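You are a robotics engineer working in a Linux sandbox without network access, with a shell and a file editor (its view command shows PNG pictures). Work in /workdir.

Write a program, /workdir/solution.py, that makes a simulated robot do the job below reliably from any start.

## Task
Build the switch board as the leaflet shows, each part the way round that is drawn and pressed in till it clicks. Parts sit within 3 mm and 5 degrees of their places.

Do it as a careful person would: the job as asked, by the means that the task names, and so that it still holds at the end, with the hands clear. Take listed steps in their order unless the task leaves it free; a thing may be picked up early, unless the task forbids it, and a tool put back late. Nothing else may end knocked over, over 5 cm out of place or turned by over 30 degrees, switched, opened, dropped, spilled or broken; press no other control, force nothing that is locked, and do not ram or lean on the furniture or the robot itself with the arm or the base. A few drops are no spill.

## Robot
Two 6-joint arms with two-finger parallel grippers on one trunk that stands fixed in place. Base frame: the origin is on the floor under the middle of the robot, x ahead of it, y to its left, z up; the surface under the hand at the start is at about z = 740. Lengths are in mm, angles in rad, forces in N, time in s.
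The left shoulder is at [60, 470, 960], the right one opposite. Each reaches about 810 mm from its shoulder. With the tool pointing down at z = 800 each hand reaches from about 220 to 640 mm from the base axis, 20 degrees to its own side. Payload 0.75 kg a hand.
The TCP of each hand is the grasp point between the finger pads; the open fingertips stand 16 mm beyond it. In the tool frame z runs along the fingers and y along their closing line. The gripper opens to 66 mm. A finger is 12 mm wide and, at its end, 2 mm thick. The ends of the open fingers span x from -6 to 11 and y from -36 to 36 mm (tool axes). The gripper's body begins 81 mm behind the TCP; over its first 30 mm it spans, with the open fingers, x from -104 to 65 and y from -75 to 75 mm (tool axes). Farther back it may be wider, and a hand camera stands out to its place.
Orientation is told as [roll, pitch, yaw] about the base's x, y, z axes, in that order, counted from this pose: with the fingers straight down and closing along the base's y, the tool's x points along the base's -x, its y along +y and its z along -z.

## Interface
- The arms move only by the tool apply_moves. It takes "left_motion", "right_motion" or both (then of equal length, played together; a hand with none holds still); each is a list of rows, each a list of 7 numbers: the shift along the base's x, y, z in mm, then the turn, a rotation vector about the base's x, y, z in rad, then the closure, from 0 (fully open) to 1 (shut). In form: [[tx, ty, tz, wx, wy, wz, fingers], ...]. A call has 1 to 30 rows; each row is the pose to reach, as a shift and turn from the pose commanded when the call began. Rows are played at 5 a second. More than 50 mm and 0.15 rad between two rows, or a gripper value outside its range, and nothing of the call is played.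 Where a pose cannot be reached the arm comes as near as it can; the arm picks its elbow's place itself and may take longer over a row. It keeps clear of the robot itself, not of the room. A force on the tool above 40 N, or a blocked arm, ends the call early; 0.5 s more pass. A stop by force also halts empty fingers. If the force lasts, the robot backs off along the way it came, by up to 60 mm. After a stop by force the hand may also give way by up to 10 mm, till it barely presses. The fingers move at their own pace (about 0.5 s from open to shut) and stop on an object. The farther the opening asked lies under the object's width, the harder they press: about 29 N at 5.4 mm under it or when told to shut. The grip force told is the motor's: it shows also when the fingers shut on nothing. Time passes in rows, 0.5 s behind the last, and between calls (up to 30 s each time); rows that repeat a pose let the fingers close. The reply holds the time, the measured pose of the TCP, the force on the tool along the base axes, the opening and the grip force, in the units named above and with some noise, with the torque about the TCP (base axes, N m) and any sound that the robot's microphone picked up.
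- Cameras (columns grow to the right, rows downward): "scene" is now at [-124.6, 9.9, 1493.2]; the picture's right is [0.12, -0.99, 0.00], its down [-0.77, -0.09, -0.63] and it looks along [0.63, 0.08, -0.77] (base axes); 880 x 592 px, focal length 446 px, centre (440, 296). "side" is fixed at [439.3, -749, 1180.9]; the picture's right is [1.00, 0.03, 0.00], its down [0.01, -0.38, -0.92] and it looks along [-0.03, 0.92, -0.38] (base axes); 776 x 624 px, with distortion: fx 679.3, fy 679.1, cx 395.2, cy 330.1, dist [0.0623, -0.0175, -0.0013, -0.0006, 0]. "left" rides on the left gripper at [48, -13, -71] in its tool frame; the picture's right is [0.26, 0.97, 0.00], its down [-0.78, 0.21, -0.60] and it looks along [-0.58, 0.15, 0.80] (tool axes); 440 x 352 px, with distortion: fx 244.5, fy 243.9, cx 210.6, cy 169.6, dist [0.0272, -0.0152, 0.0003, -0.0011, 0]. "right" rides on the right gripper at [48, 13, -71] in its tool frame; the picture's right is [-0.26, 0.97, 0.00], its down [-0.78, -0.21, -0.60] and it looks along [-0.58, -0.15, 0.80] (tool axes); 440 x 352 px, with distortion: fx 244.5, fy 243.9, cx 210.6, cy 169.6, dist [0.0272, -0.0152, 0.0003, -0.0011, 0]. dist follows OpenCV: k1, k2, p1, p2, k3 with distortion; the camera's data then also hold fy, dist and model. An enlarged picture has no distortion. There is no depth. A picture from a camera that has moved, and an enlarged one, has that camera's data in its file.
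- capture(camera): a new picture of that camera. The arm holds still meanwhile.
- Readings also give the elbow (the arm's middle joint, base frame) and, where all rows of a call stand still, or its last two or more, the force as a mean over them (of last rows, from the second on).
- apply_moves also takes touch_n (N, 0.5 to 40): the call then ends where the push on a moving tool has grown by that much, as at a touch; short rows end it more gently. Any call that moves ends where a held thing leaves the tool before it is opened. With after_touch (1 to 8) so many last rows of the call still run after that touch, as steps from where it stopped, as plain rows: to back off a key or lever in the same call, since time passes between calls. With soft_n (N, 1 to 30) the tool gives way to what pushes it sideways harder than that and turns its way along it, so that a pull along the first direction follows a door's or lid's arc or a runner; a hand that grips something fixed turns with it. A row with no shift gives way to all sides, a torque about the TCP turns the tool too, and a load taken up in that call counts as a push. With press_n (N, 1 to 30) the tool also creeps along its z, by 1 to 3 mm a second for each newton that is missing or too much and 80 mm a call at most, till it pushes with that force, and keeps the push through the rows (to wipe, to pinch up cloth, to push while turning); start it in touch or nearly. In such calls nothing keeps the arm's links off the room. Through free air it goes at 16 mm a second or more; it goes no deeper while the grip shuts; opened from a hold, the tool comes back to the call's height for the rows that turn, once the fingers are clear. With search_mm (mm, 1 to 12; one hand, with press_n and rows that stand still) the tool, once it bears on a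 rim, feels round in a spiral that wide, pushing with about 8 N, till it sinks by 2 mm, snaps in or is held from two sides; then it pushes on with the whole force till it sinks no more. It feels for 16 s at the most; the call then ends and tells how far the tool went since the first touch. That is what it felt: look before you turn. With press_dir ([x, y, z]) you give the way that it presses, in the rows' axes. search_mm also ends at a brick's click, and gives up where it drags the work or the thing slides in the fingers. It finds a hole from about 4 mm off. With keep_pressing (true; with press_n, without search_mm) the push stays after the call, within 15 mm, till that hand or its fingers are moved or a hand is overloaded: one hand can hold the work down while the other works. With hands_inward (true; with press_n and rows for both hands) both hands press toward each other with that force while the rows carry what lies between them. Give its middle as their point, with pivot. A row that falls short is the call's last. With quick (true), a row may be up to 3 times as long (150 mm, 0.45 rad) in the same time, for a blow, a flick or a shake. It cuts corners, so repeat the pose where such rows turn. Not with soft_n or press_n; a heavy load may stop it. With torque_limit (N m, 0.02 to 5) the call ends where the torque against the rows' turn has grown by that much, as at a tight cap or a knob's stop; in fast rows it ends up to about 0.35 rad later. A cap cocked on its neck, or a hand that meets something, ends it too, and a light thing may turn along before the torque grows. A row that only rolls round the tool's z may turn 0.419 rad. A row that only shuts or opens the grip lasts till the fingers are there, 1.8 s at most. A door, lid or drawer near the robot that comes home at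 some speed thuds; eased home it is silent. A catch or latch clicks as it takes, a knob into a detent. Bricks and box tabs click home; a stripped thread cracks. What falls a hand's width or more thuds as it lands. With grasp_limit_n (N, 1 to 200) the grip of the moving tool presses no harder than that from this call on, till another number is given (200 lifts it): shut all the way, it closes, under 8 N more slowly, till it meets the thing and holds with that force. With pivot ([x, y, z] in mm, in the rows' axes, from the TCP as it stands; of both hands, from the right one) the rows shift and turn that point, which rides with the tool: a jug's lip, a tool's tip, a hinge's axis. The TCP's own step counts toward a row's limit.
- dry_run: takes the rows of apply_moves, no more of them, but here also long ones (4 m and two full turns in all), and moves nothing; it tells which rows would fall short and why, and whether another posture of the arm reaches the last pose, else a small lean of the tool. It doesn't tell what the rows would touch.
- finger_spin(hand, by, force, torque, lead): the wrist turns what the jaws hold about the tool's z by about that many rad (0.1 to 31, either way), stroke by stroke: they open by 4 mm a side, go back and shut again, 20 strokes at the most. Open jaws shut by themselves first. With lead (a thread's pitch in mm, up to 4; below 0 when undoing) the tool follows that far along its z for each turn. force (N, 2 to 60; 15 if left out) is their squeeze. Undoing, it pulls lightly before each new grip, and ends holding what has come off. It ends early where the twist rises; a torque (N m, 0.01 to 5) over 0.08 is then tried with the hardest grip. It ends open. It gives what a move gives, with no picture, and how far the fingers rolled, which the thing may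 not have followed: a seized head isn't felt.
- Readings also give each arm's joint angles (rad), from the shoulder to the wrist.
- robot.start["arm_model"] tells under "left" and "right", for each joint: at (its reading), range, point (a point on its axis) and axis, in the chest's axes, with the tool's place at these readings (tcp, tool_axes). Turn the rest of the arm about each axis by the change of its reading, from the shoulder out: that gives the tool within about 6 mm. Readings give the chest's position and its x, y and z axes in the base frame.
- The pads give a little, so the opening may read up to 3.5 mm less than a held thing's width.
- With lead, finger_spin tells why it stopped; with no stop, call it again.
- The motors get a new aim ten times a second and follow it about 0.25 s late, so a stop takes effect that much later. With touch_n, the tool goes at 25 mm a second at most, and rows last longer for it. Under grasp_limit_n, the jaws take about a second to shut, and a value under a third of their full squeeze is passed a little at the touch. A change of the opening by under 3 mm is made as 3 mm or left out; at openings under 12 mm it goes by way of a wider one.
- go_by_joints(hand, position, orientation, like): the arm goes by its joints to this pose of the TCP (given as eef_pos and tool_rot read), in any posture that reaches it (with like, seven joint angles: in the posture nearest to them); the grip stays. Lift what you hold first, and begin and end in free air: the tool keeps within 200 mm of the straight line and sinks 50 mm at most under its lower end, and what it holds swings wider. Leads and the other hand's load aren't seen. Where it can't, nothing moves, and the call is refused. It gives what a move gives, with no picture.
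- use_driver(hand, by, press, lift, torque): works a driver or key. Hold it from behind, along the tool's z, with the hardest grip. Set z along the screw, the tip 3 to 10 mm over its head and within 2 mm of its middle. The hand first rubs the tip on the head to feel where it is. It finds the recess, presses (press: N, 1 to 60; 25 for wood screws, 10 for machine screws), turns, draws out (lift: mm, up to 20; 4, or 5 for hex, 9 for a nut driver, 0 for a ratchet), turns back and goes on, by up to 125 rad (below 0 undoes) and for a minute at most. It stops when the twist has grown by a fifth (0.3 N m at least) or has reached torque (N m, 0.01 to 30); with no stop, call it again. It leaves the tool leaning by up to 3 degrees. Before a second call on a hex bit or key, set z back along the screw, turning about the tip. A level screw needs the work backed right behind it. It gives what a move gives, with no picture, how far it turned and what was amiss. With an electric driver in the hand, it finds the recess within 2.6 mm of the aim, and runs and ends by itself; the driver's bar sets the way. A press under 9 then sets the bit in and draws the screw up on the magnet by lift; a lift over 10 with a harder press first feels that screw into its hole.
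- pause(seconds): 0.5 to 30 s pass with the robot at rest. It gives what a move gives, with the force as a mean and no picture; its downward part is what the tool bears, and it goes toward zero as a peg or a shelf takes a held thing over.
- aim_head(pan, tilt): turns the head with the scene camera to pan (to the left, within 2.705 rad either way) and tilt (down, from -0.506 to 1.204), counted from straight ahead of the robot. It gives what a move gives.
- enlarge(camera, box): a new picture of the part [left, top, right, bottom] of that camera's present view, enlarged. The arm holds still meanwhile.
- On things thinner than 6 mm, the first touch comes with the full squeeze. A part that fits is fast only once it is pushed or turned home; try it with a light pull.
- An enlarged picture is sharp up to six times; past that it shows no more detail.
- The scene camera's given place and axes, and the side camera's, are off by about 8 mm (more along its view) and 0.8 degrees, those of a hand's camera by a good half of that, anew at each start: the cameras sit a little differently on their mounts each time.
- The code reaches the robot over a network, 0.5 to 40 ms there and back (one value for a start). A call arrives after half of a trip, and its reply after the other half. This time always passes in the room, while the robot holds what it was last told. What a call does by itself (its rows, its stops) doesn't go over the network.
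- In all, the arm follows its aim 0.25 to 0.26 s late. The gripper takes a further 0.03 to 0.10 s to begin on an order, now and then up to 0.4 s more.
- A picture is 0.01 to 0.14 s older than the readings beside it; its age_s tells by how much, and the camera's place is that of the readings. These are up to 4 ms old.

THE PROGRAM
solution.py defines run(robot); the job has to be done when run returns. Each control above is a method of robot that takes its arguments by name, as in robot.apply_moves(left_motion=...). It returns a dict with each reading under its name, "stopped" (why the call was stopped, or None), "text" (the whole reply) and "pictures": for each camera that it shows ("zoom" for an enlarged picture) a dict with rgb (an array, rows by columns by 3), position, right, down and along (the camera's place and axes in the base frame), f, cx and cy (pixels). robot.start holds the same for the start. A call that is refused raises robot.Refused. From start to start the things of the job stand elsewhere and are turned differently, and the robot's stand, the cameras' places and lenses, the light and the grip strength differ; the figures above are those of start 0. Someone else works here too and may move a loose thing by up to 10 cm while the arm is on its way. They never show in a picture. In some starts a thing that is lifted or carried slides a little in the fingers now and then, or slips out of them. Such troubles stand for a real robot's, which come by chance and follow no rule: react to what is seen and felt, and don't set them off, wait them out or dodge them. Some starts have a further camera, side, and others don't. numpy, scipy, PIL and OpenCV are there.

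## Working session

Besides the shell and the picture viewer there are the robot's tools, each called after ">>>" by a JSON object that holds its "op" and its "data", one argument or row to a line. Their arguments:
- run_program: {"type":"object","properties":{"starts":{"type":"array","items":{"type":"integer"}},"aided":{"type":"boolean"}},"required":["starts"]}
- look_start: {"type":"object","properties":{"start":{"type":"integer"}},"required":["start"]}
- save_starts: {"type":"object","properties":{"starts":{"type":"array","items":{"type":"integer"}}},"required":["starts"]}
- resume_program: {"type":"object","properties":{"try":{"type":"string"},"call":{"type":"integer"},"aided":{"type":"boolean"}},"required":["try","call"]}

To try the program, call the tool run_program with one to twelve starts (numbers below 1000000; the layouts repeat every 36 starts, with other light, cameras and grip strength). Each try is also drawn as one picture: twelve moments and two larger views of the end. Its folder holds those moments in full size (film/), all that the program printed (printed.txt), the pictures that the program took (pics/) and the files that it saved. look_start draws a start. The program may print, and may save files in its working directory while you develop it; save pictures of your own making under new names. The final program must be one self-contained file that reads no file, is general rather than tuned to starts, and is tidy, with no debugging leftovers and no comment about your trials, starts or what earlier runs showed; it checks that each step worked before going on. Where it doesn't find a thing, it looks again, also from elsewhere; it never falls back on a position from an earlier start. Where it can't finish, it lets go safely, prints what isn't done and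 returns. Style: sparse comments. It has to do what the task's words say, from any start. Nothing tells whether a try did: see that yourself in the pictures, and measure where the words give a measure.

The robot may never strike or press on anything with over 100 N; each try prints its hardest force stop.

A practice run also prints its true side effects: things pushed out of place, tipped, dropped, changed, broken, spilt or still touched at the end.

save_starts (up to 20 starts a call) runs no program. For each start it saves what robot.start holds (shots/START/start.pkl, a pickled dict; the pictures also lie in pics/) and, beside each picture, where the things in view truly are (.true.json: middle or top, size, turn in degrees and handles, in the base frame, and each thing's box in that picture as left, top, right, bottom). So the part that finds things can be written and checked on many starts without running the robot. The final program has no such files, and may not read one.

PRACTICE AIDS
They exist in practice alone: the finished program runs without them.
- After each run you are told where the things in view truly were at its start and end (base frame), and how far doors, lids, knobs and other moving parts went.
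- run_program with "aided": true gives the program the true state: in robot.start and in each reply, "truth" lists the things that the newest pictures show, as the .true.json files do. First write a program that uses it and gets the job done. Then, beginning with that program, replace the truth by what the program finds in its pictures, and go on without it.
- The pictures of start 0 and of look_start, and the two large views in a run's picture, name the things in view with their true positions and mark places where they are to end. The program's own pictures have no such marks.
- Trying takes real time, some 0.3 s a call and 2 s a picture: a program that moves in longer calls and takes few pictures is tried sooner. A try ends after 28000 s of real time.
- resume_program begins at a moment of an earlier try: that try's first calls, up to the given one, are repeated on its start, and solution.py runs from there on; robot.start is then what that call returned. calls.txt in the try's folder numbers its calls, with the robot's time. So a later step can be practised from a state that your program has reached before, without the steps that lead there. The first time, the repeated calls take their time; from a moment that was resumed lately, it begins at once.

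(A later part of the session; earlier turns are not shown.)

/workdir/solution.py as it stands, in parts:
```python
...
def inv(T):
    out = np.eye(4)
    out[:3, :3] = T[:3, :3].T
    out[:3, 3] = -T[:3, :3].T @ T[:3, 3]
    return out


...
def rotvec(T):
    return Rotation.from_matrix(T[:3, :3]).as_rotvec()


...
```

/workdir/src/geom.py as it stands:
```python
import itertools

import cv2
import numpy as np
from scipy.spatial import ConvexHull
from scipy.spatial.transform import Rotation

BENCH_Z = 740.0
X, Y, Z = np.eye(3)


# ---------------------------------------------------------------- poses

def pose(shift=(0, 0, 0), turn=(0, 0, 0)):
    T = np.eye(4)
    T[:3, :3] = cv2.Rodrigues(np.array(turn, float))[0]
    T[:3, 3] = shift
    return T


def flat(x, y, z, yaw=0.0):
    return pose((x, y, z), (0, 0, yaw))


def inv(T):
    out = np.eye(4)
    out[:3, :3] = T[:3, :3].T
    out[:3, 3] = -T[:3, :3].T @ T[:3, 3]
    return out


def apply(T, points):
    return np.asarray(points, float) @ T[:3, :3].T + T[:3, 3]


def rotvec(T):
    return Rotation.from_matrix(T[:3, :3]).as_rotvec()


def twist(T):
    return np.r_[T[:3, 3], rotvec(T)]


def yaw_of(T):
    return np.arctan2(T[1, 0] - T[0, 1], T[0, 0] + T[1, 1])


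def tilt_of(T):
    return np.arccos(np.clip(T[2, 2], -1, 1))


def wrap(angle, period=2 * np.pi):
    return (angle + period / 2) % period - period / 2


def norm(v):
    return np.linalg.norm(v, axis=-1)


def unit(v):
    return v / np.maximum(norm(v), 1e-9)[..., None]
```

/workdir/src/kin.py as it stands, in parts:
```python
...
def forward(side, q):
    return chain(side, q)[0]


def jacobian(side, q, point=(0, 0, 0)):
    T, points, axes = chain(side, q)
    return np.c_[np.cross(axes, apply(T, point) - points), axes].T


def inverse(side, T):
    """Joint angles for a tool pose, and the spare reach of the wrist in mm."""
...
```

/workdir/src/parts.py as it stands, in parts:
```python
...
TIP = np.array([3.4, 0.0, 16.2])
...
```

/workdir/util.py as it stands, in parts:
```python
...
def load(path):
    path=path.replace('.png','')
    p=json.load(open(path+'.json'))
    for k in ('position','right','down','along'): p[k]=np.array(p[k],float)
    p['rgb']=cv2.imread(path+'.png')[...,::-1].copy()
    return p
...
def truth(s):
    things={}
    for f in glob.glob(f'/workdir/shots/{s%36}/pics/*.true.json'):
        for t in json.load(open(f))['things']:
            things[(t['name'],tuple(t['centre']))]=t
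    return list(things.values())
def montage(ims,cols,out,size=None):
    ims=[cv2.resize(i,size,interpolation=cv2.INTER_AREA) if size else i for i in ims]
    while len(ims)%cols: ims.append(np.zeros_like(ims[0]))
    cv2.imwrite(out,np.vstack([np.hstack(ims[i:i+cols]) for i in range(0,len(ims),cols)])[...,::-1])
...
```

```bash
cd /workdir && cat util.py bundle.py src/x2.py && cat an3.py an4.py an5.py
```

```text
import json,numpy as np,cv2,glob,pickle
def load(path):
    path=path.replace('.png','')
    p=json.load(open(path+'.json'))
    for k in ('position','right','down','along'): p[k]=np.array(p[k],float)
    p['rgb']=cv2.imread(path+'.png')[...,::-1].copy()
    return p
def back(p,u,v,z):
    d=p['along']+p['right']*(u-p['cx'])/p['f']+p['down']*(v-p['cy'])/p.get('fy',p['f'])
    return p['position']+d*(z-p['position'][2])/d[2]
def proj(p,P):
    d=np.array(P,float)-p['position']; w=d@p['along']
    return np.stack([p['cx']+p['f']*(d@p['right'])/w,p['cy']+p.get('fy',p['f'])*(d@p['down'])/w],-1)
def truth(s):
    things={}
    for f in glob.glob(f'/workdir/shots/{s%36}/pics/*.true.json'):
        for t in json.load(open(f))['things']:
            things[(t['name'],tuple(t['centre']))]=t
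    return list(things.values())
def montage(ims,cols,out,size=None):
    ims=[cv2.resize(i,size,interpolation=cv2.INTER_AREA) if size else i for i in ims]
    while len(ims)%cols: ims.append(np.zeros_like(ims[0]))
    cv2.imwrite(out,np.vstack([np.hstack(ims[i:i+cols]) for i in range(0,len(ims),cols)])[...,::-1])
def scatter(x,y,title,size=(330,240),c=None):
    im=np.full((size[1],size[0],3),255,np.uint8); x=np.array(x,float);y=np.array(y,float)
    for i,(a,b) in enumerate(zip((x-x.min())/(np.ptp(x)+1e-9),(y-y.min())/(np.ptp(y)+1e-9))): cv2.circle(im,(int(10+a*(size[0]-20)),int(size[1]-10-b*(size[1]-40))),2,(0,0,255) if c is None or c[i] else (255,0,0),-1)
    cv2.putText(im,f'{title} x {x.min():.2f}..{x.max():.2f} y {y.min():.1f}..{y.max():.1f}',(3,14),0,.42,(0,0,0),1,cv2.LINE_AA); im[:,-1]=0; im[-1]=0
    return im
import sys; sys.path.insert(0,'src')
from util import load,truth,montage
from track import *
from scipy.optimize import least_squares
import pickle
np.set_printoptions(precision=2,suppress=True,linewidth=200)
def draw(view,things,others=(),scale=1,col=(255,0,255),img=None):
    im=cv2.resize(view.rgb.astype(np.uint8),None,fx=scale,fy=scale,interpolation=cv2.INTER_CUBIC) if img is None else img
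    o=Outline(view,things,others,spacing=5/scale)
    for p in o.pixels: cv2.circle(im,tuple((((p+.5)*scale-.5)*16).round().astype(int)),10,col,-1,cv2.LINE_AA,4)
    return im
def bundle(views,objs,P,free,rounds=(8,5,3,2,2),sig=None):
    """views: list of (View, fn(P)->cam correction); objs: list of (fn(P)->solids, fn(P)->pose)"""
    P0=dict(P)
    for reach in rounds:
        shapes=[(Shape(*f(P)),g(P)) for f,g in objs]; obs=[]
        for vi,(v,c) in enumerate(views):
            v.T=v.told@c(P)
            for k,(s,T) in enumerate(shapes):
                if not v.shows(v.project(apply(T,s.corners))).any(): continue
                o=Outline(v,[(s,T)],shapes[:k]+shapes[k+1:],spacing=8)
                if len(o.points)<5: continue
                off,w=o.find(reach*max(1,v.f/2500)); w=w*np.exp(-.5*(off/(reach*.7*max(1,v.f/2500)))**2); j=w.argmax(1); i=np.arange(len(j)); off=off[i,j]; w=w[i,j]
                L=apply(inv(T),o.points); a,b=s.edges[:,0],s.edges[:,1]
                t=np.clip(((L[:,None]-a)*(b-a)).sum(-1)/((b-a)**2).sum(-1),0,1); e=norm(a+t[...,None]*(b-a)-L[:,None]).argmin(1); t=t[i,e]
                ia=norm(a[e][:,None]-s.corners).argmin(1); ib=norm(b[e][:,None]-s.corners).argmin(1)
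                obs.append((vi,k,ia,ib,t[:,None],o.pixels+off[:,None]*o.across,o.across,np.sqrt(w)*min(1,2500/v.f)))
        def res(x):
            Q=dict(P); Q.update(zip(free,x)); C=[apply(g(Q),np.vstack([c for _,c in f(Q)])) for f,g in objs]
            for v,c in views: v.T=v.told@c(Q)
            r=[((views[vi][0].project(C[k][ia]*(1-t)+C[k][ib]*t)-px)*n).sum(1)*w for vi,k,ia,ib,t,px,n,w in obs]
            return np.concatenate(r+[np.array([(Q[k]-P0[k])/(sig or {}).get(k,3) for k in free])])
        x=np.array([P[k] for k in free],float)
        for it in range(3):
            r=res(x); J=np.array([(res(x+1e-4*e)-r)/1e-4 for e in np.eye(len(x))]).T if it==0 else J
            W=1/(1+(r/(reach*.3))**2); W[-len(x):]=1; x=x-np.linalg.solve((J.T*W)@J,(J.T*W)@r)
        P.update(zip(free,x)); print(reach,len(r),np.median(np.abs(res(x))))
    return [(Shape(*f(P)),g(P)) for f,g in objs]
from kin import *
import pickle
DOWN=pose(turn=np.pi*Y)
def run(robot):
    r=robot.start; log=[]; s='left'
    cmd={s:pose(np.array(r[s+'_eef_pos'])+[0,0,2])@DOWN for s in SIDES}
    def go(T,tag,grip=1,hold=0,**kw):
        q0=inverse(s,cmd[s])[0]; q1=inverse(s,T)[0]
        n=int(max(norm((T-cmd[s])[:3,3])/30,norm(rotvec(T@inv(cmd[s])))/0.09))+1
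        while True:
            Ts=[forward(s,q0+(q1-q0)*(i+1)/n) for i in range(n)]
            if all(norm(rotvec(a@inv(b)))<0.14 and norm((a-b)[:3,3])<45 for a,b in zip(Ts,[cmd[s]]+Ts)): break
            n+=2
        Ts+=[Ts[-1]]*hold
        rows=[[*(t-cmd[s])[:3,3],*rotvec(t@inv(cmd[s])),grip] for t in Ts]
        r=robot.apply_moves(**{s+'_motion':rows},**kw); cmd[s]=Ts[-1]
        if r['stopped'] or kw: print(tag,[l for l in r['text'].split('\n') if not l.startswith(('right','chest','head','left joints'))])
        r.pop('truth',None); log.append(dict(tag=tag,cmd=cmd[s],r=r)); return r
    def at(P,tilt):
        d=np.array(P)-shoulder(s); az=np.arctan2(d[1],d[0]); return flat(*P,az)@pose(turn=-tilt*Y)@DOWN
    for k,T in enumerate((at((520,220,870),0),at((640,30,870),.8))):
        go(T,'go',hold=3); q=inverse(s,T)[0]
        for j,st in enumerate((.004,.012,.005,.012,.006,.012)):
            for m in (3,4,4,3,2,1,0,-1,-2,-2,-1,0,1,2,3,0):
                go(forward(s,q+np.eye(6)[j]*st*m),('play',k,j,m))
    for k,(P,tilt) in enumerate((((555,200,800),0),((600,90,800),.65))):
        go(at((P[0],P[1],880),tilt),'go'); go(at(P,tilt),'go',hold=2)
        for z in list(range(790,735,-4))+list(range(742,800,8)):
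            r=go(at((P[0],P[1],z),tilt),('push',k,z))
            if r['stopped']: break
        go(at((P[0],P[1],778),tilt),('pre',k))
        go(cmd[s],('press10',k),hold=9,press_n=10,press_dir=[0,0,-1])
        go(cmd[s],('after',k),hold=2)
        go(cmd[s],('press24',k),hold=14,press_n=24,press_dir=[0,0,-1])
        go(cmd[s],('after',k),hold=2)
        for i in range(4): go(pose(10*Z)@cmd[s],('up',k))
        go(pose(-50*Z)@cmd[s],('touch',k),touch_n=4)
        for i in range(4): go(pose(10*Z)@cmd[s],('up',k))
        r=go(pose(70*Z)@cmd[s],('up',k)); cmd[s]=forward(s,np.delete(r[s+'_joint angles'],2))
    pickle.dump(log,open('log.pkl','wb'))
from bundle import *
from kin import *
DOWN=pose((0,0,1000),turn=np.pi*Y)
P=dict(x0=0.,w=6.,ka=.27,kb=.27,t0=1.,kt=.33,ki=0.,y0=0.,tip=16.)
def fingers(Q,o):
    out=[]
    for s in (-1,1):
        out.append(('black',np.array([(Q['x0']+sx*(Q['w']+k*d),s*(o/2+Q['y0']+t),Q['tip']-d) for d in (0,70) for sx,k in ((1,Q['ka']),(-1,Q['kb'])) for t in (Q['ki']*d,Q['t0']+Q['kt']*d)])))
    return out
data=[]
for ri,run in enumerate(('007_start0','007_start36')):
  log=pickle.load(open(f'runs/{run}/log.pkl','rb'))
  for s in SIDES:
    L=[l for l in log if l['side']==s and 'pic' in l]
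    ops=np.array([l['r'][s+'_opening'] for l in L])
    M=np.mean([inv(forward(s,np.delete(l['r'][s+'_joint angles'],2)))@View(l['pic']).told for l in L],0)
    for i in range(6): P[f'_{ri}{s}{i}']=0.
    for o in (65.9,42.9,19.9):
        st=np.array([l['pic']['rgb'] for l,x in zip(L,ops) if abs(x-o)<5])
        v=View(dict(L[0]['pic'],rgb=np.percentile(st,70,axis=0))); v.told=DOWN@M; data.append((v,f'_{ri}{s}',o))
cam=lambda Q,n:pose([Q[f'{n}{i}'] for i in range(3)],[np.radians(Q[f'{n}{i}']) for i in range(3,6)])
P0=dict(P); sig=lambda k:(3 if k[-1] in '012' else .4) if k[0]=='_' else (.1 if k[0]=='k' else 3)
free=list(P)
for reach in (25,18,12,8,5,3,2):
    obs=[]
    for v,n,o in data:
        v.T=v.told@cam(P,n); s=Shape(*fingers(P,o)); ol=Outline(v,[(s,DOWN)]); L=apply(inv(DOWN),ol.points)
        k=(norm(ol.step)>60)&(L[:,2]>-22); off,w=ol.find(reach); off,w=off[:,0],w[:,0]
        a,b=s.edges[:,0],s.edges[:,1]; i=np.arange(len(L))
        t=np.clip(((L[:,None]-a)*(b-a)).sum(-1)/((b-a)**2).sum(-1),0,1); e=norm(a+t[...,None]*(b-a)-L[:,None]).argmin(1); t=t[i,e]
        ia=norm(a[e][:,None]-s.corners).argmin(1); ib=norm(b[e][:,None]-s.corners).argmin(1)
        obs.append([x[k] for x in (ia,ib,t[:,None],ol.pixels+off[:,None]*ol.across,ol.across,w)])
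    def res(x):
        Q=dict(zip(free,x)); r=[]
        for (v,n,o),(ia,ib,t,px,ac,w) in zip(data,obs):
            v.T=v.told@cam(Q,n); C=apply(DOWN,np.vstack([c for _,c in fingers(Q,o)])); r.append(((v.project(C[ia]*(1-t)+C[ib]*t)-px)*ac).sum(1)*w/(.3*reach))
        return np.concatenate(r+[[(Q[k]-P0[k])/sig(k) for k in free]])
    so=least_squares(res,[P[k] for k in free],loss='soft_l1',max_nfev=8); P=dict(zip(free,so.x)); print(reach,np.median(np.abs(so.fun))*.3*reach)
print({k:round(float(v),3) for k,v in P.items()})
montage([draw(v,[(Shape(*fingers(P,o)),DOWN)]) for v,n,o in data[:6]],3,'tmp/a.png')
from bundle import *
from kin import *
import time
P,Ts,_,_=pickle.load(open('tmp/meas2.pkl','rb'))
NM={'light switch':'switch','three-pin outlet':'outlet','fan regulator':'regulator','neon indicator':'neon'}
names=[NM.get(t['name'],t['name']) for t in truth(0) if t['name']!='grid frame']+['knob','fuse carrier','box','frame','cover']
pickle.dump(list(zip(names,Ts)),open('tmp/world0.pkl','wb'))
world=[(SHAPES[n],T) for n,T in zip(names,Ts)]
MT={'0left':[-1.805,-.644,4.265,.408,.082,.293],'0right':[-1.418,2.268,.722,.095,.022,.231],'1left':[.325,2.145,-.828,-.733,-.337,-.285],'1right':[-2.153,-.546,-.91,-.089,-.168,-.226]}
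def hide(view,tool,o):
    u,v=np.meshgrid(np.arange(0,view.size[0],4)+1.5,np.arange(0,view.size[1],4)+1.5)
    own=cast(fingers(tool,o),view.T[:3,3],view.rays(np.c_[u.ravel(),v.ravel()]))[3].reshape(u.shape)>=0
    view.hidden=cv2.dilate(cv2.resize(own.astype(np.uint8),None,fx=4,fy=4,interpolation=0),np.ones((9,9)))[:view.size[1],:view.size[0]]
def precise(s,r):
    q=np.delete(r[s+'_joint angles'],2); q0=q.copy()
    T,pts,ax=chain(s,q); J=jacobian(s,q); Je=np.zeros((3,6)); Je[:,:2]=np.cross(ax[:2],pts[2]-pts[:2]).T
    R=np.eye(4); R[:3,:3]=Rotation.from_euler('xyz',r[s+'_tool_rot']).as_matrix()@np.diag([-1,1,-1])
    A=np.vstack([np.eye(6)/.0007,J[:3]/.15,J[3:]/.0007]); b=np.r_[np.zeros(6),(r[s+'_eef_pos']-T[:3,3])/.15,rotvec(R@inv(T))/.0007]
    return q+np.linalg.lstsq(A,b)[0]
out={};ims=[]
for ri,run in enumerate(('007_start0','007_start36')):
  log=pickle.load(open(f'runs/{run}/log.pkl','rb'))
  for s in SIDES:
    L=[l for l in log if l['side']==s and 'pic' in l]; m=MT[f'{ri}{s}']
    M0=np.mean([inv(forward(s,precise(s,l['r'])))@View(l['pic']).told for l in L],0); M0=pose(M0[:3,3],rotvec(M0)); M=M0@pose(m[:3],np.radians(m[3:])); R=[]
    for l in L:
        t0=time.time()
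        v=View(l['pic']); tool=v.told@inv(M0); v.T=tool@M; hide(v,tool,l['r'][s+'_opening'])
        piv=pose(tool[:3,3]); G=placed(inv(piv),world); o=Outline(v,world,spacing=6); fits=[]
        if len(o.points)>30:
          for sh in o.best_shifts(35,4):
            st=v.T@pose(turn=np.array([-sh[1],sh[0],0])/v.f*.85)@inv(v.T)@piv
            fits.append(Fit([v],G,piv,[10]*3+[.08]*3,start=st,reaches=(12,7,4,2)))
        if not fits: continue
        f=max(fits,key=lambda f:f.score); C=piv@inv(f.T); v.T=C@v.T; true=C@tool
        R.append(dict(q=inverse(s,tool)[0],tool=tool,true=true,score=f.score,cov=f.cov,cmd=l['cmd'],r=l['r']))
        if ri==0 and s=='left':
            if len(R)<28: print(f'{f.score:.2f} {f.count} {time.time()-t0:.1f}s',R[-1]['q'],(true-tool)[:3,3].round(1),np.degrees(rotvec(C)).round(1))
            if len(ims)<12: ims.append(draw(v,world))
    out[ri,s]=R; print(np.array([r['score'] for r in R]))
pickle.dump(out,open('tmp/err.pkl','wb')); montage(ims,4,'tmp/a.png')
from bundle import *
from kin import *
out=pickle.load(open('tmp/err.pkl','rb'))
def grav(s,q):
    T,pts,ax=chain(s,q); tau=np.zeros(6)
    for m,c,n in ((0.8,(pts[1]*.3+pts[2]*.7),2),(0.75,(pts[2]*.45+pts[3]*.55),3),(0.8,apply(T,(-8,0,-110)),6)):
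        tau[:n]+=(np.cross(c-pts[:n],-Z*m*9.81/1000)*ax[:n]).sum(1)
    return tau
def feats(s,q,use):
    T=forward(s,q); J=jacobian(s,q); R=T[:3,:3]; tau=grav(s,q)
    tool=np.kron(np.eye(2),R); base=np.eye(6); base[:3,3:]=np.cross(np.eye(3),T[:3,3]-[500,100,750]).T
    F={'off':J*.03,'tool':tool*([1.5]*3+[.006]*3),'base':base*([1]*3+[.003]*3),'grav':J*tau*[0,.003,.005,.02,.02,.02],'lash':J*np.tanh(tau/.05)*.004,'gain':J*(q-[.4,.4,1.6,0,.8,0])*.01,'sin':J*np.sin(2*q)*.003,'cos':J*np.cos(2*q)*.003}
    return np.hstack([F[u] for u in use])
W=np.array([1/.3]*3+[1/.002]*3)
for use in (['off'],['off','tool','base'],['off','tool','base','grav'],['off','tool','base','grav','lash'],['off','tool','base','grav','lash','gain'],['off','tool','base','grav','lash','gain','sin','cos']):
  print(use)
  for (ri,s),R in out.items():
    A=np.array([feats(s,r['q'],use)*W[:,None] for r in R]); b=np.array([np.r_[(r['true']-r['tool'])[:3,3],rotvec(r['true']@inv(r['tool']))]*W for r in R])
    w=np.ones(len(R))
    for it in range(5):
        A2=(A*w[:,None,None]).reshape(-1,A.shape[2]); x=np.linalg.solve(A2.T@A2+np.eye(A.shape[2]),A2.T@(b*w[:,None]).ravel()); e=b-A@x; w=1/np.sqrt(1+(e**2).mean(1)/4)
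    e=e/W*[1,1,1,57.3,57.3,57.3]; print('  ',ri,s,np.median(np.abs(e),0)*1.48,np.abs(e).max(0),(x[:6]*.03*57.3))
    if len(use)==5: print('        ',x[6:12],x[12:18],x[18:24],x[24:])
```

View /workdir/start0/pics/000_scene.png

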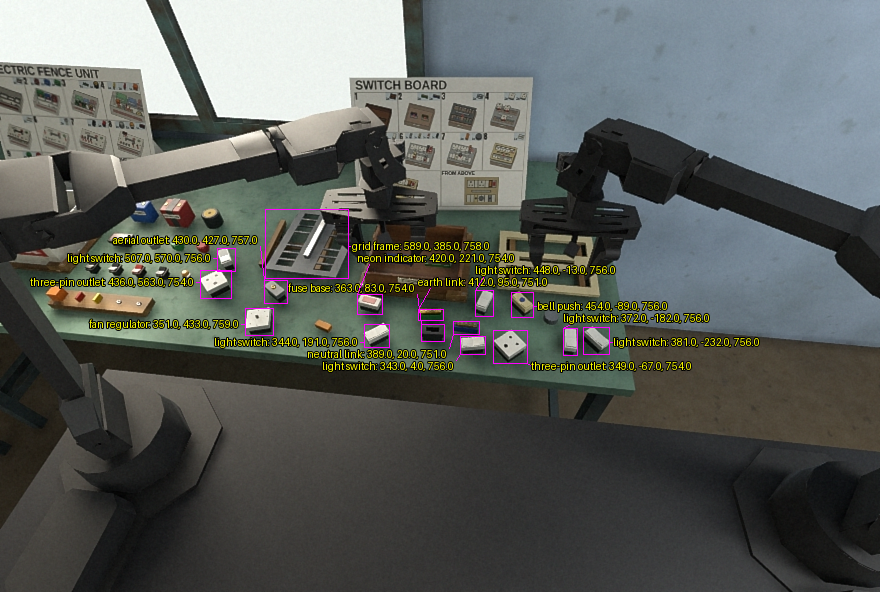

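```bash
cd /workdir && ls runs runs/005_start0 runs/005_start0/pics runs/008_start0 && python3 -c "
import pickle,numpy as np
np.set_printoptions(precision=1,suppress=True)
import sys; sys.path.insert(0,'src')
from geom import *
for n,T in pickle.load(open('tmp/world0.pkl','rb')): print(n,T[:3,3],round(np.degrees(yaw_of(T)),1))
"; cat runs/008_start0/calls.txt | tail -5; python3 -c "
import pickle
l=pickle.load(open('/workdir/runs/008_start0/log.pkl','rb')); print(l[-1]['r'].keys()); print(l[-1]['r']['text'])"
```

```text
runs:
002_start1
004_start0
005_start0
005_start13
005_start30
005_start7
006_start0
007_start0
007_start36
008_start0

runs/005_start0:
calls.txt
film
film.png
pics
printed.txt
solution.py

runs/005_start0/pics:
000_left.json
000_left.png
000_right.json
000_right.png
000_scene.json
000_scene.png
000_side.json
000_side.png
003_scene.json
003_scene.png
004_zoom.json
004_zoom.png
005_zoom.json
005_zoom.png
006_zoom.json
006_zoom.png
007_zoom.json
007_zoom.png
008_zoom.json
008_zoom.png
009_zoom.json
009_zoom.png
010_zoom.json
010_zoom.png
011_zoom.json
011_zoom.png
012_zoom.json
012_zoom.png
013_zoom.json
013_zoom.png

runs/008_start0:
calls.txt
film
film.png
log.pkl
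pics
printed.txt
solution.py
neutral link [388.7  19.8 740. ] -2.0
earth link [412.4  94.7 740. ] 7.9
outlet [436.1 563.4 740. ] -134.3
outlet [348.6 -67.1 740. ] 132.3
regulator [351.6 432.6 740. ] -163.1
switch [506.7 570.2 740. ] -144.0
switch [344.2 190.6 740. ] 129.1
switch [342.6   3.6 740. ] -78.2
switch [448.4 -12.8 740. ] -18.0
switch [ 381.2 -231.8  740. ] -138.1
switch [ 371.8 -181.7  740. ] -2.3
fuse base [362.7  83.3 740. ] -86.8
neon [419.8 221.3 740. ] 79.0
bell push [454.3 -89.2 740. ] -137.9
aerial outlet [429.8 427.3 740. ] 55.9
knob [ 435.6 -151.3  740. ] 0.0
fuse carrier [355.9 302.4 740. ] 70.8
box [554.5 139.9 740. ] 0.0
frame [588.9 385.3 756.8] -94.4
cover [ 580.1 -144.7  760.4] 0.0
268 216.3 s apply_moves
269 217.0 s apply_moves
270 217.7 s apply_moves
271 218.4 s apply_moves
272 219.5 s apply_moves
dict_keys(['stopped', 'text', 'time_s', 'left_eef_pos', 'left_tool_rot', 'left_contact_force', 'left_torque', 'left_opening', 'left_grip_force', 'left_joint angles', 'left_elbow', 'right_eef_pos', 'right_tool_rot', 'right_contact_force', 'right_torque', 'right_opening', 'right_grip_force', 'right_joint angles', 'right_elbow', "left joints allow a turn about the tool's z of", 'chest position', 'chest axes', 'head pan, tilt', 'pictures'])
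time_s: 219.5
left_eef_pos: [608.7, 83.3, 851.9]
left_tool_rot: [0.002, -0.694, -0.611]
left_contact_force: [-1.8, 0.5, -6.9]
left_torque: [-0.18, -0.29, 0.02]
left_opening: 0.0
left_grip_force: 22.4
left_joint angles: [0.614, 0.845, 0.0, 1.098, -0.009, 0.504, 0.01]
left_elbow: [276.1, 318.0, 1114.0]
right_eef_pos: [334.0, -117.1, 1003.2]
right_tool_rot: [-0.008, 0.004, -0.002]
right_contact_force: [-0.9, 0.6, 0.6]
right_torque: [-0.01, 0.03, 0.03]
right_opening: 66.0
right_grip_force: 0.1
right_joint angles: [0.911, 0.314, 0.0, 1.335, -0.002, 1.499, 0.913]
right_elbow: [151.7, -351.9, 1226.9]
left joints allow a turn about the tool's z of: [2.967, -2.967]
chest position: [0.2, 0.0, 960.0]
chest axes: [[1.0, 0.0, 0.0], [0.0, 1.0, 0.0], [0.0, 0.0, 1.0]]
head pan, tilt: [0.12, 0.885]
```

View /workdir/runs/005_start0/pics/012_zoom.png

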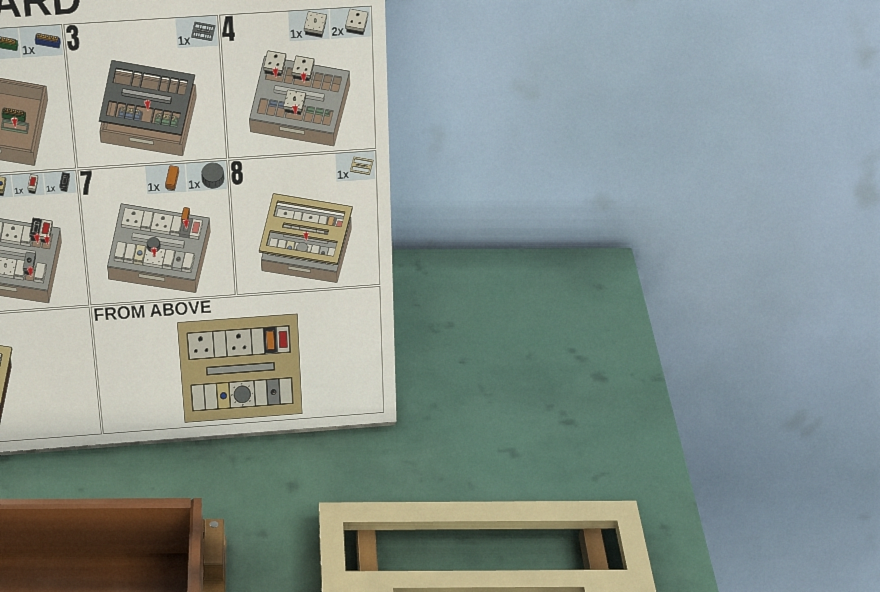

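View /workdir/start0/pics/000_side.png

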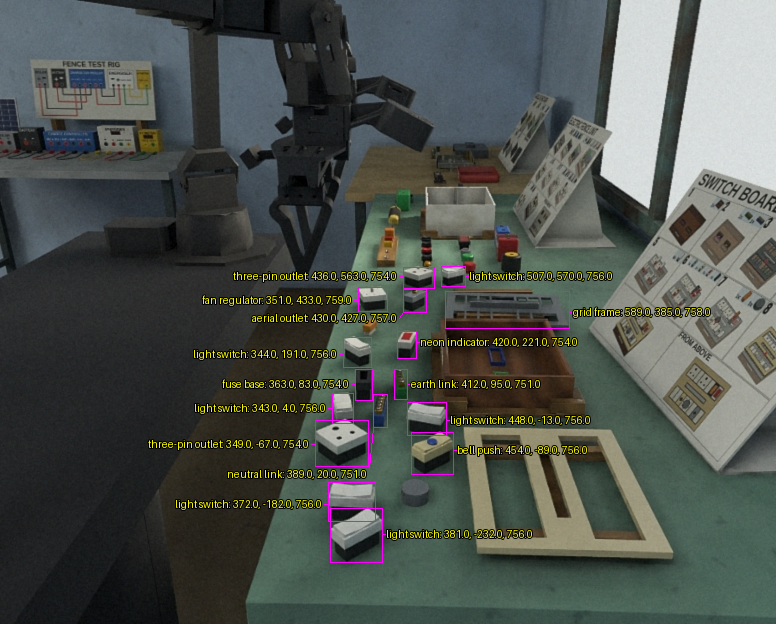

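```bash
cd /workdir && cat > an8.py <<'E'
from bundle import *
from kin import *
import json,glob
log=pickle.load(open('runs/008_start0/log.pkl','rb'))
def precise(s,r):
    q=np.delete(r[s+'_joint angles'],2)
    T=forward(s,q); J=jacobian(s,q)
    R=np.eye(4); R[:3,:3]=Rotation.from_euler('xyz',r[s+'_tool_rot']).as_matrix()@np.diag([-1,1,-1])
    A=np.vstack([np.eye(6)/.0007,J[:3]/.15,J[3:]/.0007]); b=np.r_[np.zeros(6),(r[s+'_eef_pos']-T[:3,3])/.15,rotvec(R@inv(T))/.0007]
    return q+np.linalg.lstsq(A,b)[0]
for k in (0,1):
  for j in range(6):
    L=[l for l in log if l['tag'][0]=='play' and l['tag'][1]==k and l['tag'][2]==j]
    c=np.array([inverse('left',l['cmd'])[0] for l in L]); q=np.array([precise('left',l['r']) for l in L])
    print(k,j,'cmd',((c[:,j]-c[-1,j])*1000).round(0).astype(int))
    print('    got',((q[:,j]-c[-1,j])*1000).round(1))
E
python3 an8.py; cat runs/005_start0/solution.py | head -40
```

```text
0 0 cmd [12 16 16 12  8  4  0 -4 -8 -8 -4  0  4  8 12  0]
    got [ 8.6  9.9  9.9 10.1  7.5  5.6  1.1 -2.2 -6.1 -6.2 -6.3 -6.4 -3.8  1.6  5.9  1.7]
0 1 cmd [ 36  48  48  36  24  12   0 -12 -24 -24 -12   0  12  24  36   0]
    got [32.5 43.5 45.6 46.5 46.4 46.3 42.7 28.5 15.5 13.5 13.1 12.7 12.7 24.9 34.6 34.9]
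0 2 cmd [ 15  20  20  15  10   5   0  -5 -10 -10  -5   0   5  10  15   0]
    got [16.6 22.2 22.8 18.9 18.7  9.6  6.4  1.  -0.4 -0.7 -0.8  1.   7.6 11.6 23.7 11.6]
0 3 cmd [ 36  48  48  36  24  12   0 -12 -24 -24 -12   0  12  24  36   0]
    got [ 39.5  49.3  52.8  42.1  32.4  22.5  12.1  -1.9 -13.4 -13.4  -2.2   2.1  13.3  29.6  41.7  12.4]
0 4 cmd [ 18  24  24  18  12   6   0  -6 -12 -12  -6   0   6  12  18   0]
    got [25.1 25.3 25.3 25.4 23.5 11.4 11.4  5.7  1.6  1.7 -1.8  2.   3.3 21.4 21.7 16.5]
0 5 cmd [ 36  48  48  36  24  12   0 -12 -24 -24 -12   0  12  24  36   0]
    got [ 26.3  40.1  40.2  35.3  26.2   7.9   0.4  -5.9 -22.9 -23.6 -20.1  -6.    0.6  16.5  30.4  -1.9]
1 0 cmd [12 16 16 12  8  4  0 -4 -8 -8 -4  0  4  8 12  0]
    got [ 6.3 12.  12.1 12.1  9.   5.5  0.8 -3.3 -8.8 -9.5 -9.3 -7.  -1.9  1.5  6.7  0.3]
1 1 cmd [ 36  48  48  36  24  12   0 -12 -24 -24 -12   0  12  24  36   0]
    got [40.2 49.  49.2 50.8 49.5 50.5 49.4 43.2 31.6 25.8 24.9 25.1 26.2 25.6 33.7 34.8]
1 2 cmd [ 15  20  20  15  10   5   0  -5 -10 -10  -5   0   5  10  15   0]
    got [31.1 33.3 33.3 33.  22.9 19.4 19.9  6.7  3.8  3.8  3.  14.1 12.1 15.9 28.5 23.3]
1 3 cmd [ 36  48  48  36  24  12   0 -12 -24 -24 -12   0  12  24  36   0]
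    got [50.9 56.4 56.4 53.9 42.1 28.4 16.1  3.6 -8.4 -8.6 -1.5 14.3 24.4 42.3 45.1 21.2]
1 4 cmd [ 18  24  24  18  12   6   0  -6 -12 -12  -6   0   6  12  18   0]
    got [ 9.9 31.3 31.3 31.7 26.9 22.1 13.7  9.6  3.1  1.9 -2.1 -0.6 10.3 10.3 15.3 10. ]
1 5 cmd [ 36  48  48  36  24  12   0 -12 -24 -24 -12   0  12  24  36   0]
    got [ 21.4  30.3  29.7  21.   10.4  -1.9  -8.7 -28.  -39.7 -40.4 -30.8 -18.6  -6.6  16.3  19.  -19.4]
import numpy as np, pickle
def proj(p,P):
    d=np.array(P,float)-p['position']; w=d@p['along']
    return np.array([p['cx']+p['f']*(d@p['right'])/w,p['cy']+p['f']*(d@p['down'])/w]),w
def run(robot):
    s=robot.start
    L=np.array([280,600,1050])-np.array(s['left_eef_pos']); R=np.array([280,-600,1050])-np.array(s['right_eef_pos'])
    n=14
    r=robot.apply_moves(left_motion=[[*(L*(i+1)/n),0,0,0,0] for i in range(n)],right_motion=[[*(R*(i+1)/n),0,0,0,0] for i in range(n)])
    robot.aim_head(pan=0.0,tilt=0.9)
    p=robot.capture(camera='scene')['pictures']['scene']
    for x,z,ys in ((380,750,(-510,-170,170,510)),(590,760,(-510,-170,170,510)),(800,850,(-120,180))):
        for y in ys:
            c,w=proj(p,[x,y,z]); hw=p['f']*(230 if x<700 else 300)/w; hh=hw*592/880
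            r=robot.enlarge(camera='scene',box=[max(0,c[0]-hw),c[1]-hh,min(880,c[0]+hw),c[1]+hh])
```

```bash
cd /workdir && cat > an9.py <<'E'
from bundle import *
from kin import *
for s in range(36):
    t=[t for t in truth(s) if t['name']=='grid frame']
    print(s,[(x['centre'],x.get('turn_deg',x.get('turn'))) for x in t])
print(truth(0)[0])
E
python3 an9.py
```

```text
0 [([589.0, 385.0, 758.0], None)]
1 [([585.0, 486.0, 758.0], None)]
2 [([578.0, 279.0, 758.0], None)]
3 [([584.0, 323.0, 758.0], None)]
4 [([580.0, 275.0, 758.0], None)]
5 [([528.0, 305.0, 758.0], None)]
6 [([609.0, 395.0, 758.0], None)]
7 [([565.0, 44.0, 758.0], None)]
8 [([634.0, 543.0, 758.0], None)]
9 [([530.0, 425.0, 758.0], None)]
10 [([577.0, 430.0, 756.0], None)]
11 [([597.0, 504.0, 758.0], None)]
12 [([614.0, 308.0, 758.0], None)]
13 [([630.0, 325.0, 758.0], None)]
14 [([629.0, 366.0, 758.0], None)]
15 [([530.0, 475.0, 758.0], None)]
16 [([530.0, 375.0, 758.0], None)]
17 [([528.0, 355.0, 758.0], None)]
18 [([613.0, 441.0, 758.0], None)]
19 [([540.0, 470.0, 758.0], None)]
20 [([572.0, 317.0, 758.0], None)]
21 [([580.0, 275.0, 758.0], None)]
22 [([596.0, 349.0, 758.0], None)]
23 [([580.0, 475.0, 758.0], None)]
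24 [([626.0, 430.0, 758.0], None)]
25 [([530.0, 364.0, 758.0], None)]
26 [([588.0, 573.0, 757.0], None)]
27 [([530.0, 325.0, 758.0], None)]
28 [([611.0, 287.0, 758.0], None)]
29 [([580.0, 325.0, 758.0], None)]
30 [([687.0, 423.0, 758.0], None)]
31 [([632.0, 385.0, 758.0], None)]
32 [([578.0, 329.0, 758.0], None)]
33 [([579.0, 330.0, 758.0], None)]
34 [([742.0, 251.0, 754.0], None)]
35 [([582.0, 292.0, 758.0], None)]
{'name': 'neutral link', 'centre': [389.0, 20.0, 751.0], 'size': [50.0, 14.0, 22.0], 'yaw': -92.0, 'tilt': 0, 'foot_top_z': [740.0, 762.0], 'box': [86, 47, 131, 74]}
```

```bash
cd /workdir && cat > an9.py <<'E'
from bundle import *
from kin import *
def tool(tip,a,n):
    c=unit(n-a*(a@n)); T=np.eye(4); T[:3,:3]=np.c_[np.cross(c,a),c,a]; T[:3,3]=tip-T[:3,:3]@TIP; return T
for x in (460,510,550,560,600,650):
  for y in (0,25,60,100,150):
    row=[]
    for off in (0,12):
      for tmax in (35,45,55,65):
        best=None
        for mu in range(0,40):
            t=np.radians(tmax); m=np.radians(mu)
            if m>t: break
            a=np.array([np.sqrt(np.sin(t)**2-np.sin(m)**2),-np.sin(m),-np.cos(t)])
            if inverse('left',tool(np.array([x-off,y,812.]),a,Y))[1]>8: best=mu;break
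        row.append(best)
    print(x,y,row)
E
python3 an9.py
```

```text
460 0 [0, 0, 0, 0, 0, 0, 0, 0]
460 25 [0, 0, 0, 0, 0, 0, 0, 0]
460 60 [0, 0, 0, 0, 0, 0, 0, 0]
460 100 [0, 0, 0, 0, 0, 0, 0, 0]
460 150 [0, 0, 0, 0, 0, 0, 0, 0]
510 0 [0, 0, 0, 0, 0, 0, 0, 0]
510 25 [0, 0, 0, 0, 0, 0, 0, 0]
510 60 [0, 0, 0, 0, 0, 0, 0, 0]
510 100 [0, 0, 0, 0, 0, 0, 0, 0]
510 150 [0, 0, 0, 0, 0, 0, 0, 0]
550 0 [2, 0, 0, 0, 0, 0, 0, 0]
550 25 [0, 0, 0, 0, 0, 0, 0, 0]
550 60 [0, 0, 0, 0, 0, 0, 0, 0]
550 100 [0, 0, 0, 0, 0, 0, 0, 0]
550 150 [0, 0, 0, 0, 0, 0, 0, 0]
560 0 [4, 0, 0, 0, 1, 0, 0, 0]
560 25 [0, 0, 0, 0, 0, 0, 0, 0]
560 60 [0, 0, 0, 0, 0, 0, 0, 0]
560 100 [0, 0, 0, 0, 0, 0, 0, 0]
560 150 [0, 0, 0, 0, 0, 0, 0, 0]
600 0 [None, 8, 4, 3, 13, 5, 1, 0]
600 25 [8, 0, 0, 0, 4, 0, 0, 0]
600 60 [0, 0, 0, 0, 0, 0, 0, 0]
600 100 [0, 0, 0, 0, 0, 0, 0, 0]
600 150 [0, 0, 0, 0, 0, 0, 0, 0]
650 0 [None, None, 20, 17, None, None, 14, 12]
650 25 [None, 19, 10, 8, None, 12, 6, 5]
650 60 [None, 4, 0, 0, 11, 1, 0, 0]
650 100 [2, 0, 0, 0, 0, 0, 0, 0]
650 150 [0, 0, 0, 0, 0, 0, 0, 0]
```

```bash
cd /workdir && cat runs/007_start0/pics/$(ls runs/007_start0/pics | grep zoom.json | head -1); python3 - <<'E'
import pickle
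from util import *
log=pickle.load(open('runs/007_start0/log.pkl','rb'))
L=[l for l in log if 'pic' in l]
montage([l['pic']['rgb'] for l in L[::11]][:9],3,'tmp/a.png')
print(L[0]['pic'].keys(), {k:v for k,v in L[0]['pic'].items() if k!='rgb'})
s=pickle.load(open('shots/0/start.pkl','rb')); print(s['arm_model']['left'])
E
```

```text
{"position": [467.2, 395.2, 940.2], "right": [-0.9421, -0.2337, -0.2405], "down": [-0.3352, 0.6441, 0.6875], "along": [-0.0058, 0.7284, -0.6851], "f": 244.6, "cx": 210.5, "cy": 169.0, "age_s": 0.039}dict_keys(['position', 'right', 'down', 'along', 'f', 'cx', 'cy', 'age_s', 'rgb']) {'position': array([467.2, 395.2, 940.2]), 'right': array([-0.9421, -0.2337, -0.2405]), 'down': array([-0.3352,  0.6441,  0.6875]), 'along': array([-0.0058,  0.7284, -0.6851]), 'f': 244.6, 'cx': 210.5, 'cy': 169.0, 'age_s': 0.039}
{'at': [0.88925, 0.2131, 0.0, 1.45508, 0.00017, 1.48562, 0.88855], 'range': [[-3.05433, 3.05433], [-1.81514, 1.22173], [0.0, 0.0], [0.03491, 3.10669], [-3.05433, 3.05433], [-1.8326, 2.19911], [-3.05433, 3.05433]], 'point': [[60.0, 470.0, -48.1], [60.0, 470.0, 0.0], [60.0, 470.0, 0.0], [136.6, 375.5, 280.6], [262.0, 220.9, 261.2], [324.7, 143.6, 251.4], [323.9, 144.6, 146.7]], 'axis': [[0.0, 0.0, -1.0], [0.7767, 0.6299, 0.0], [0.0, 0.0, 0.0], [0.7767, 0.6299, 0.0], [-0.6269, 0.773, 0.0972], [0.7766, 0.6299, -0.0002], [0.0078, -0.0093, 0.9999]], 'slides': [False, False, False, False, False, False, False], 'tcp': [323.2, 145.5, 51.7], 'tool_axes': [[-1.0, 0.0, 0.007], [0.0001, 1.0, 0.0093], [-0.007, 0.0093, -0.9999]]}
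```

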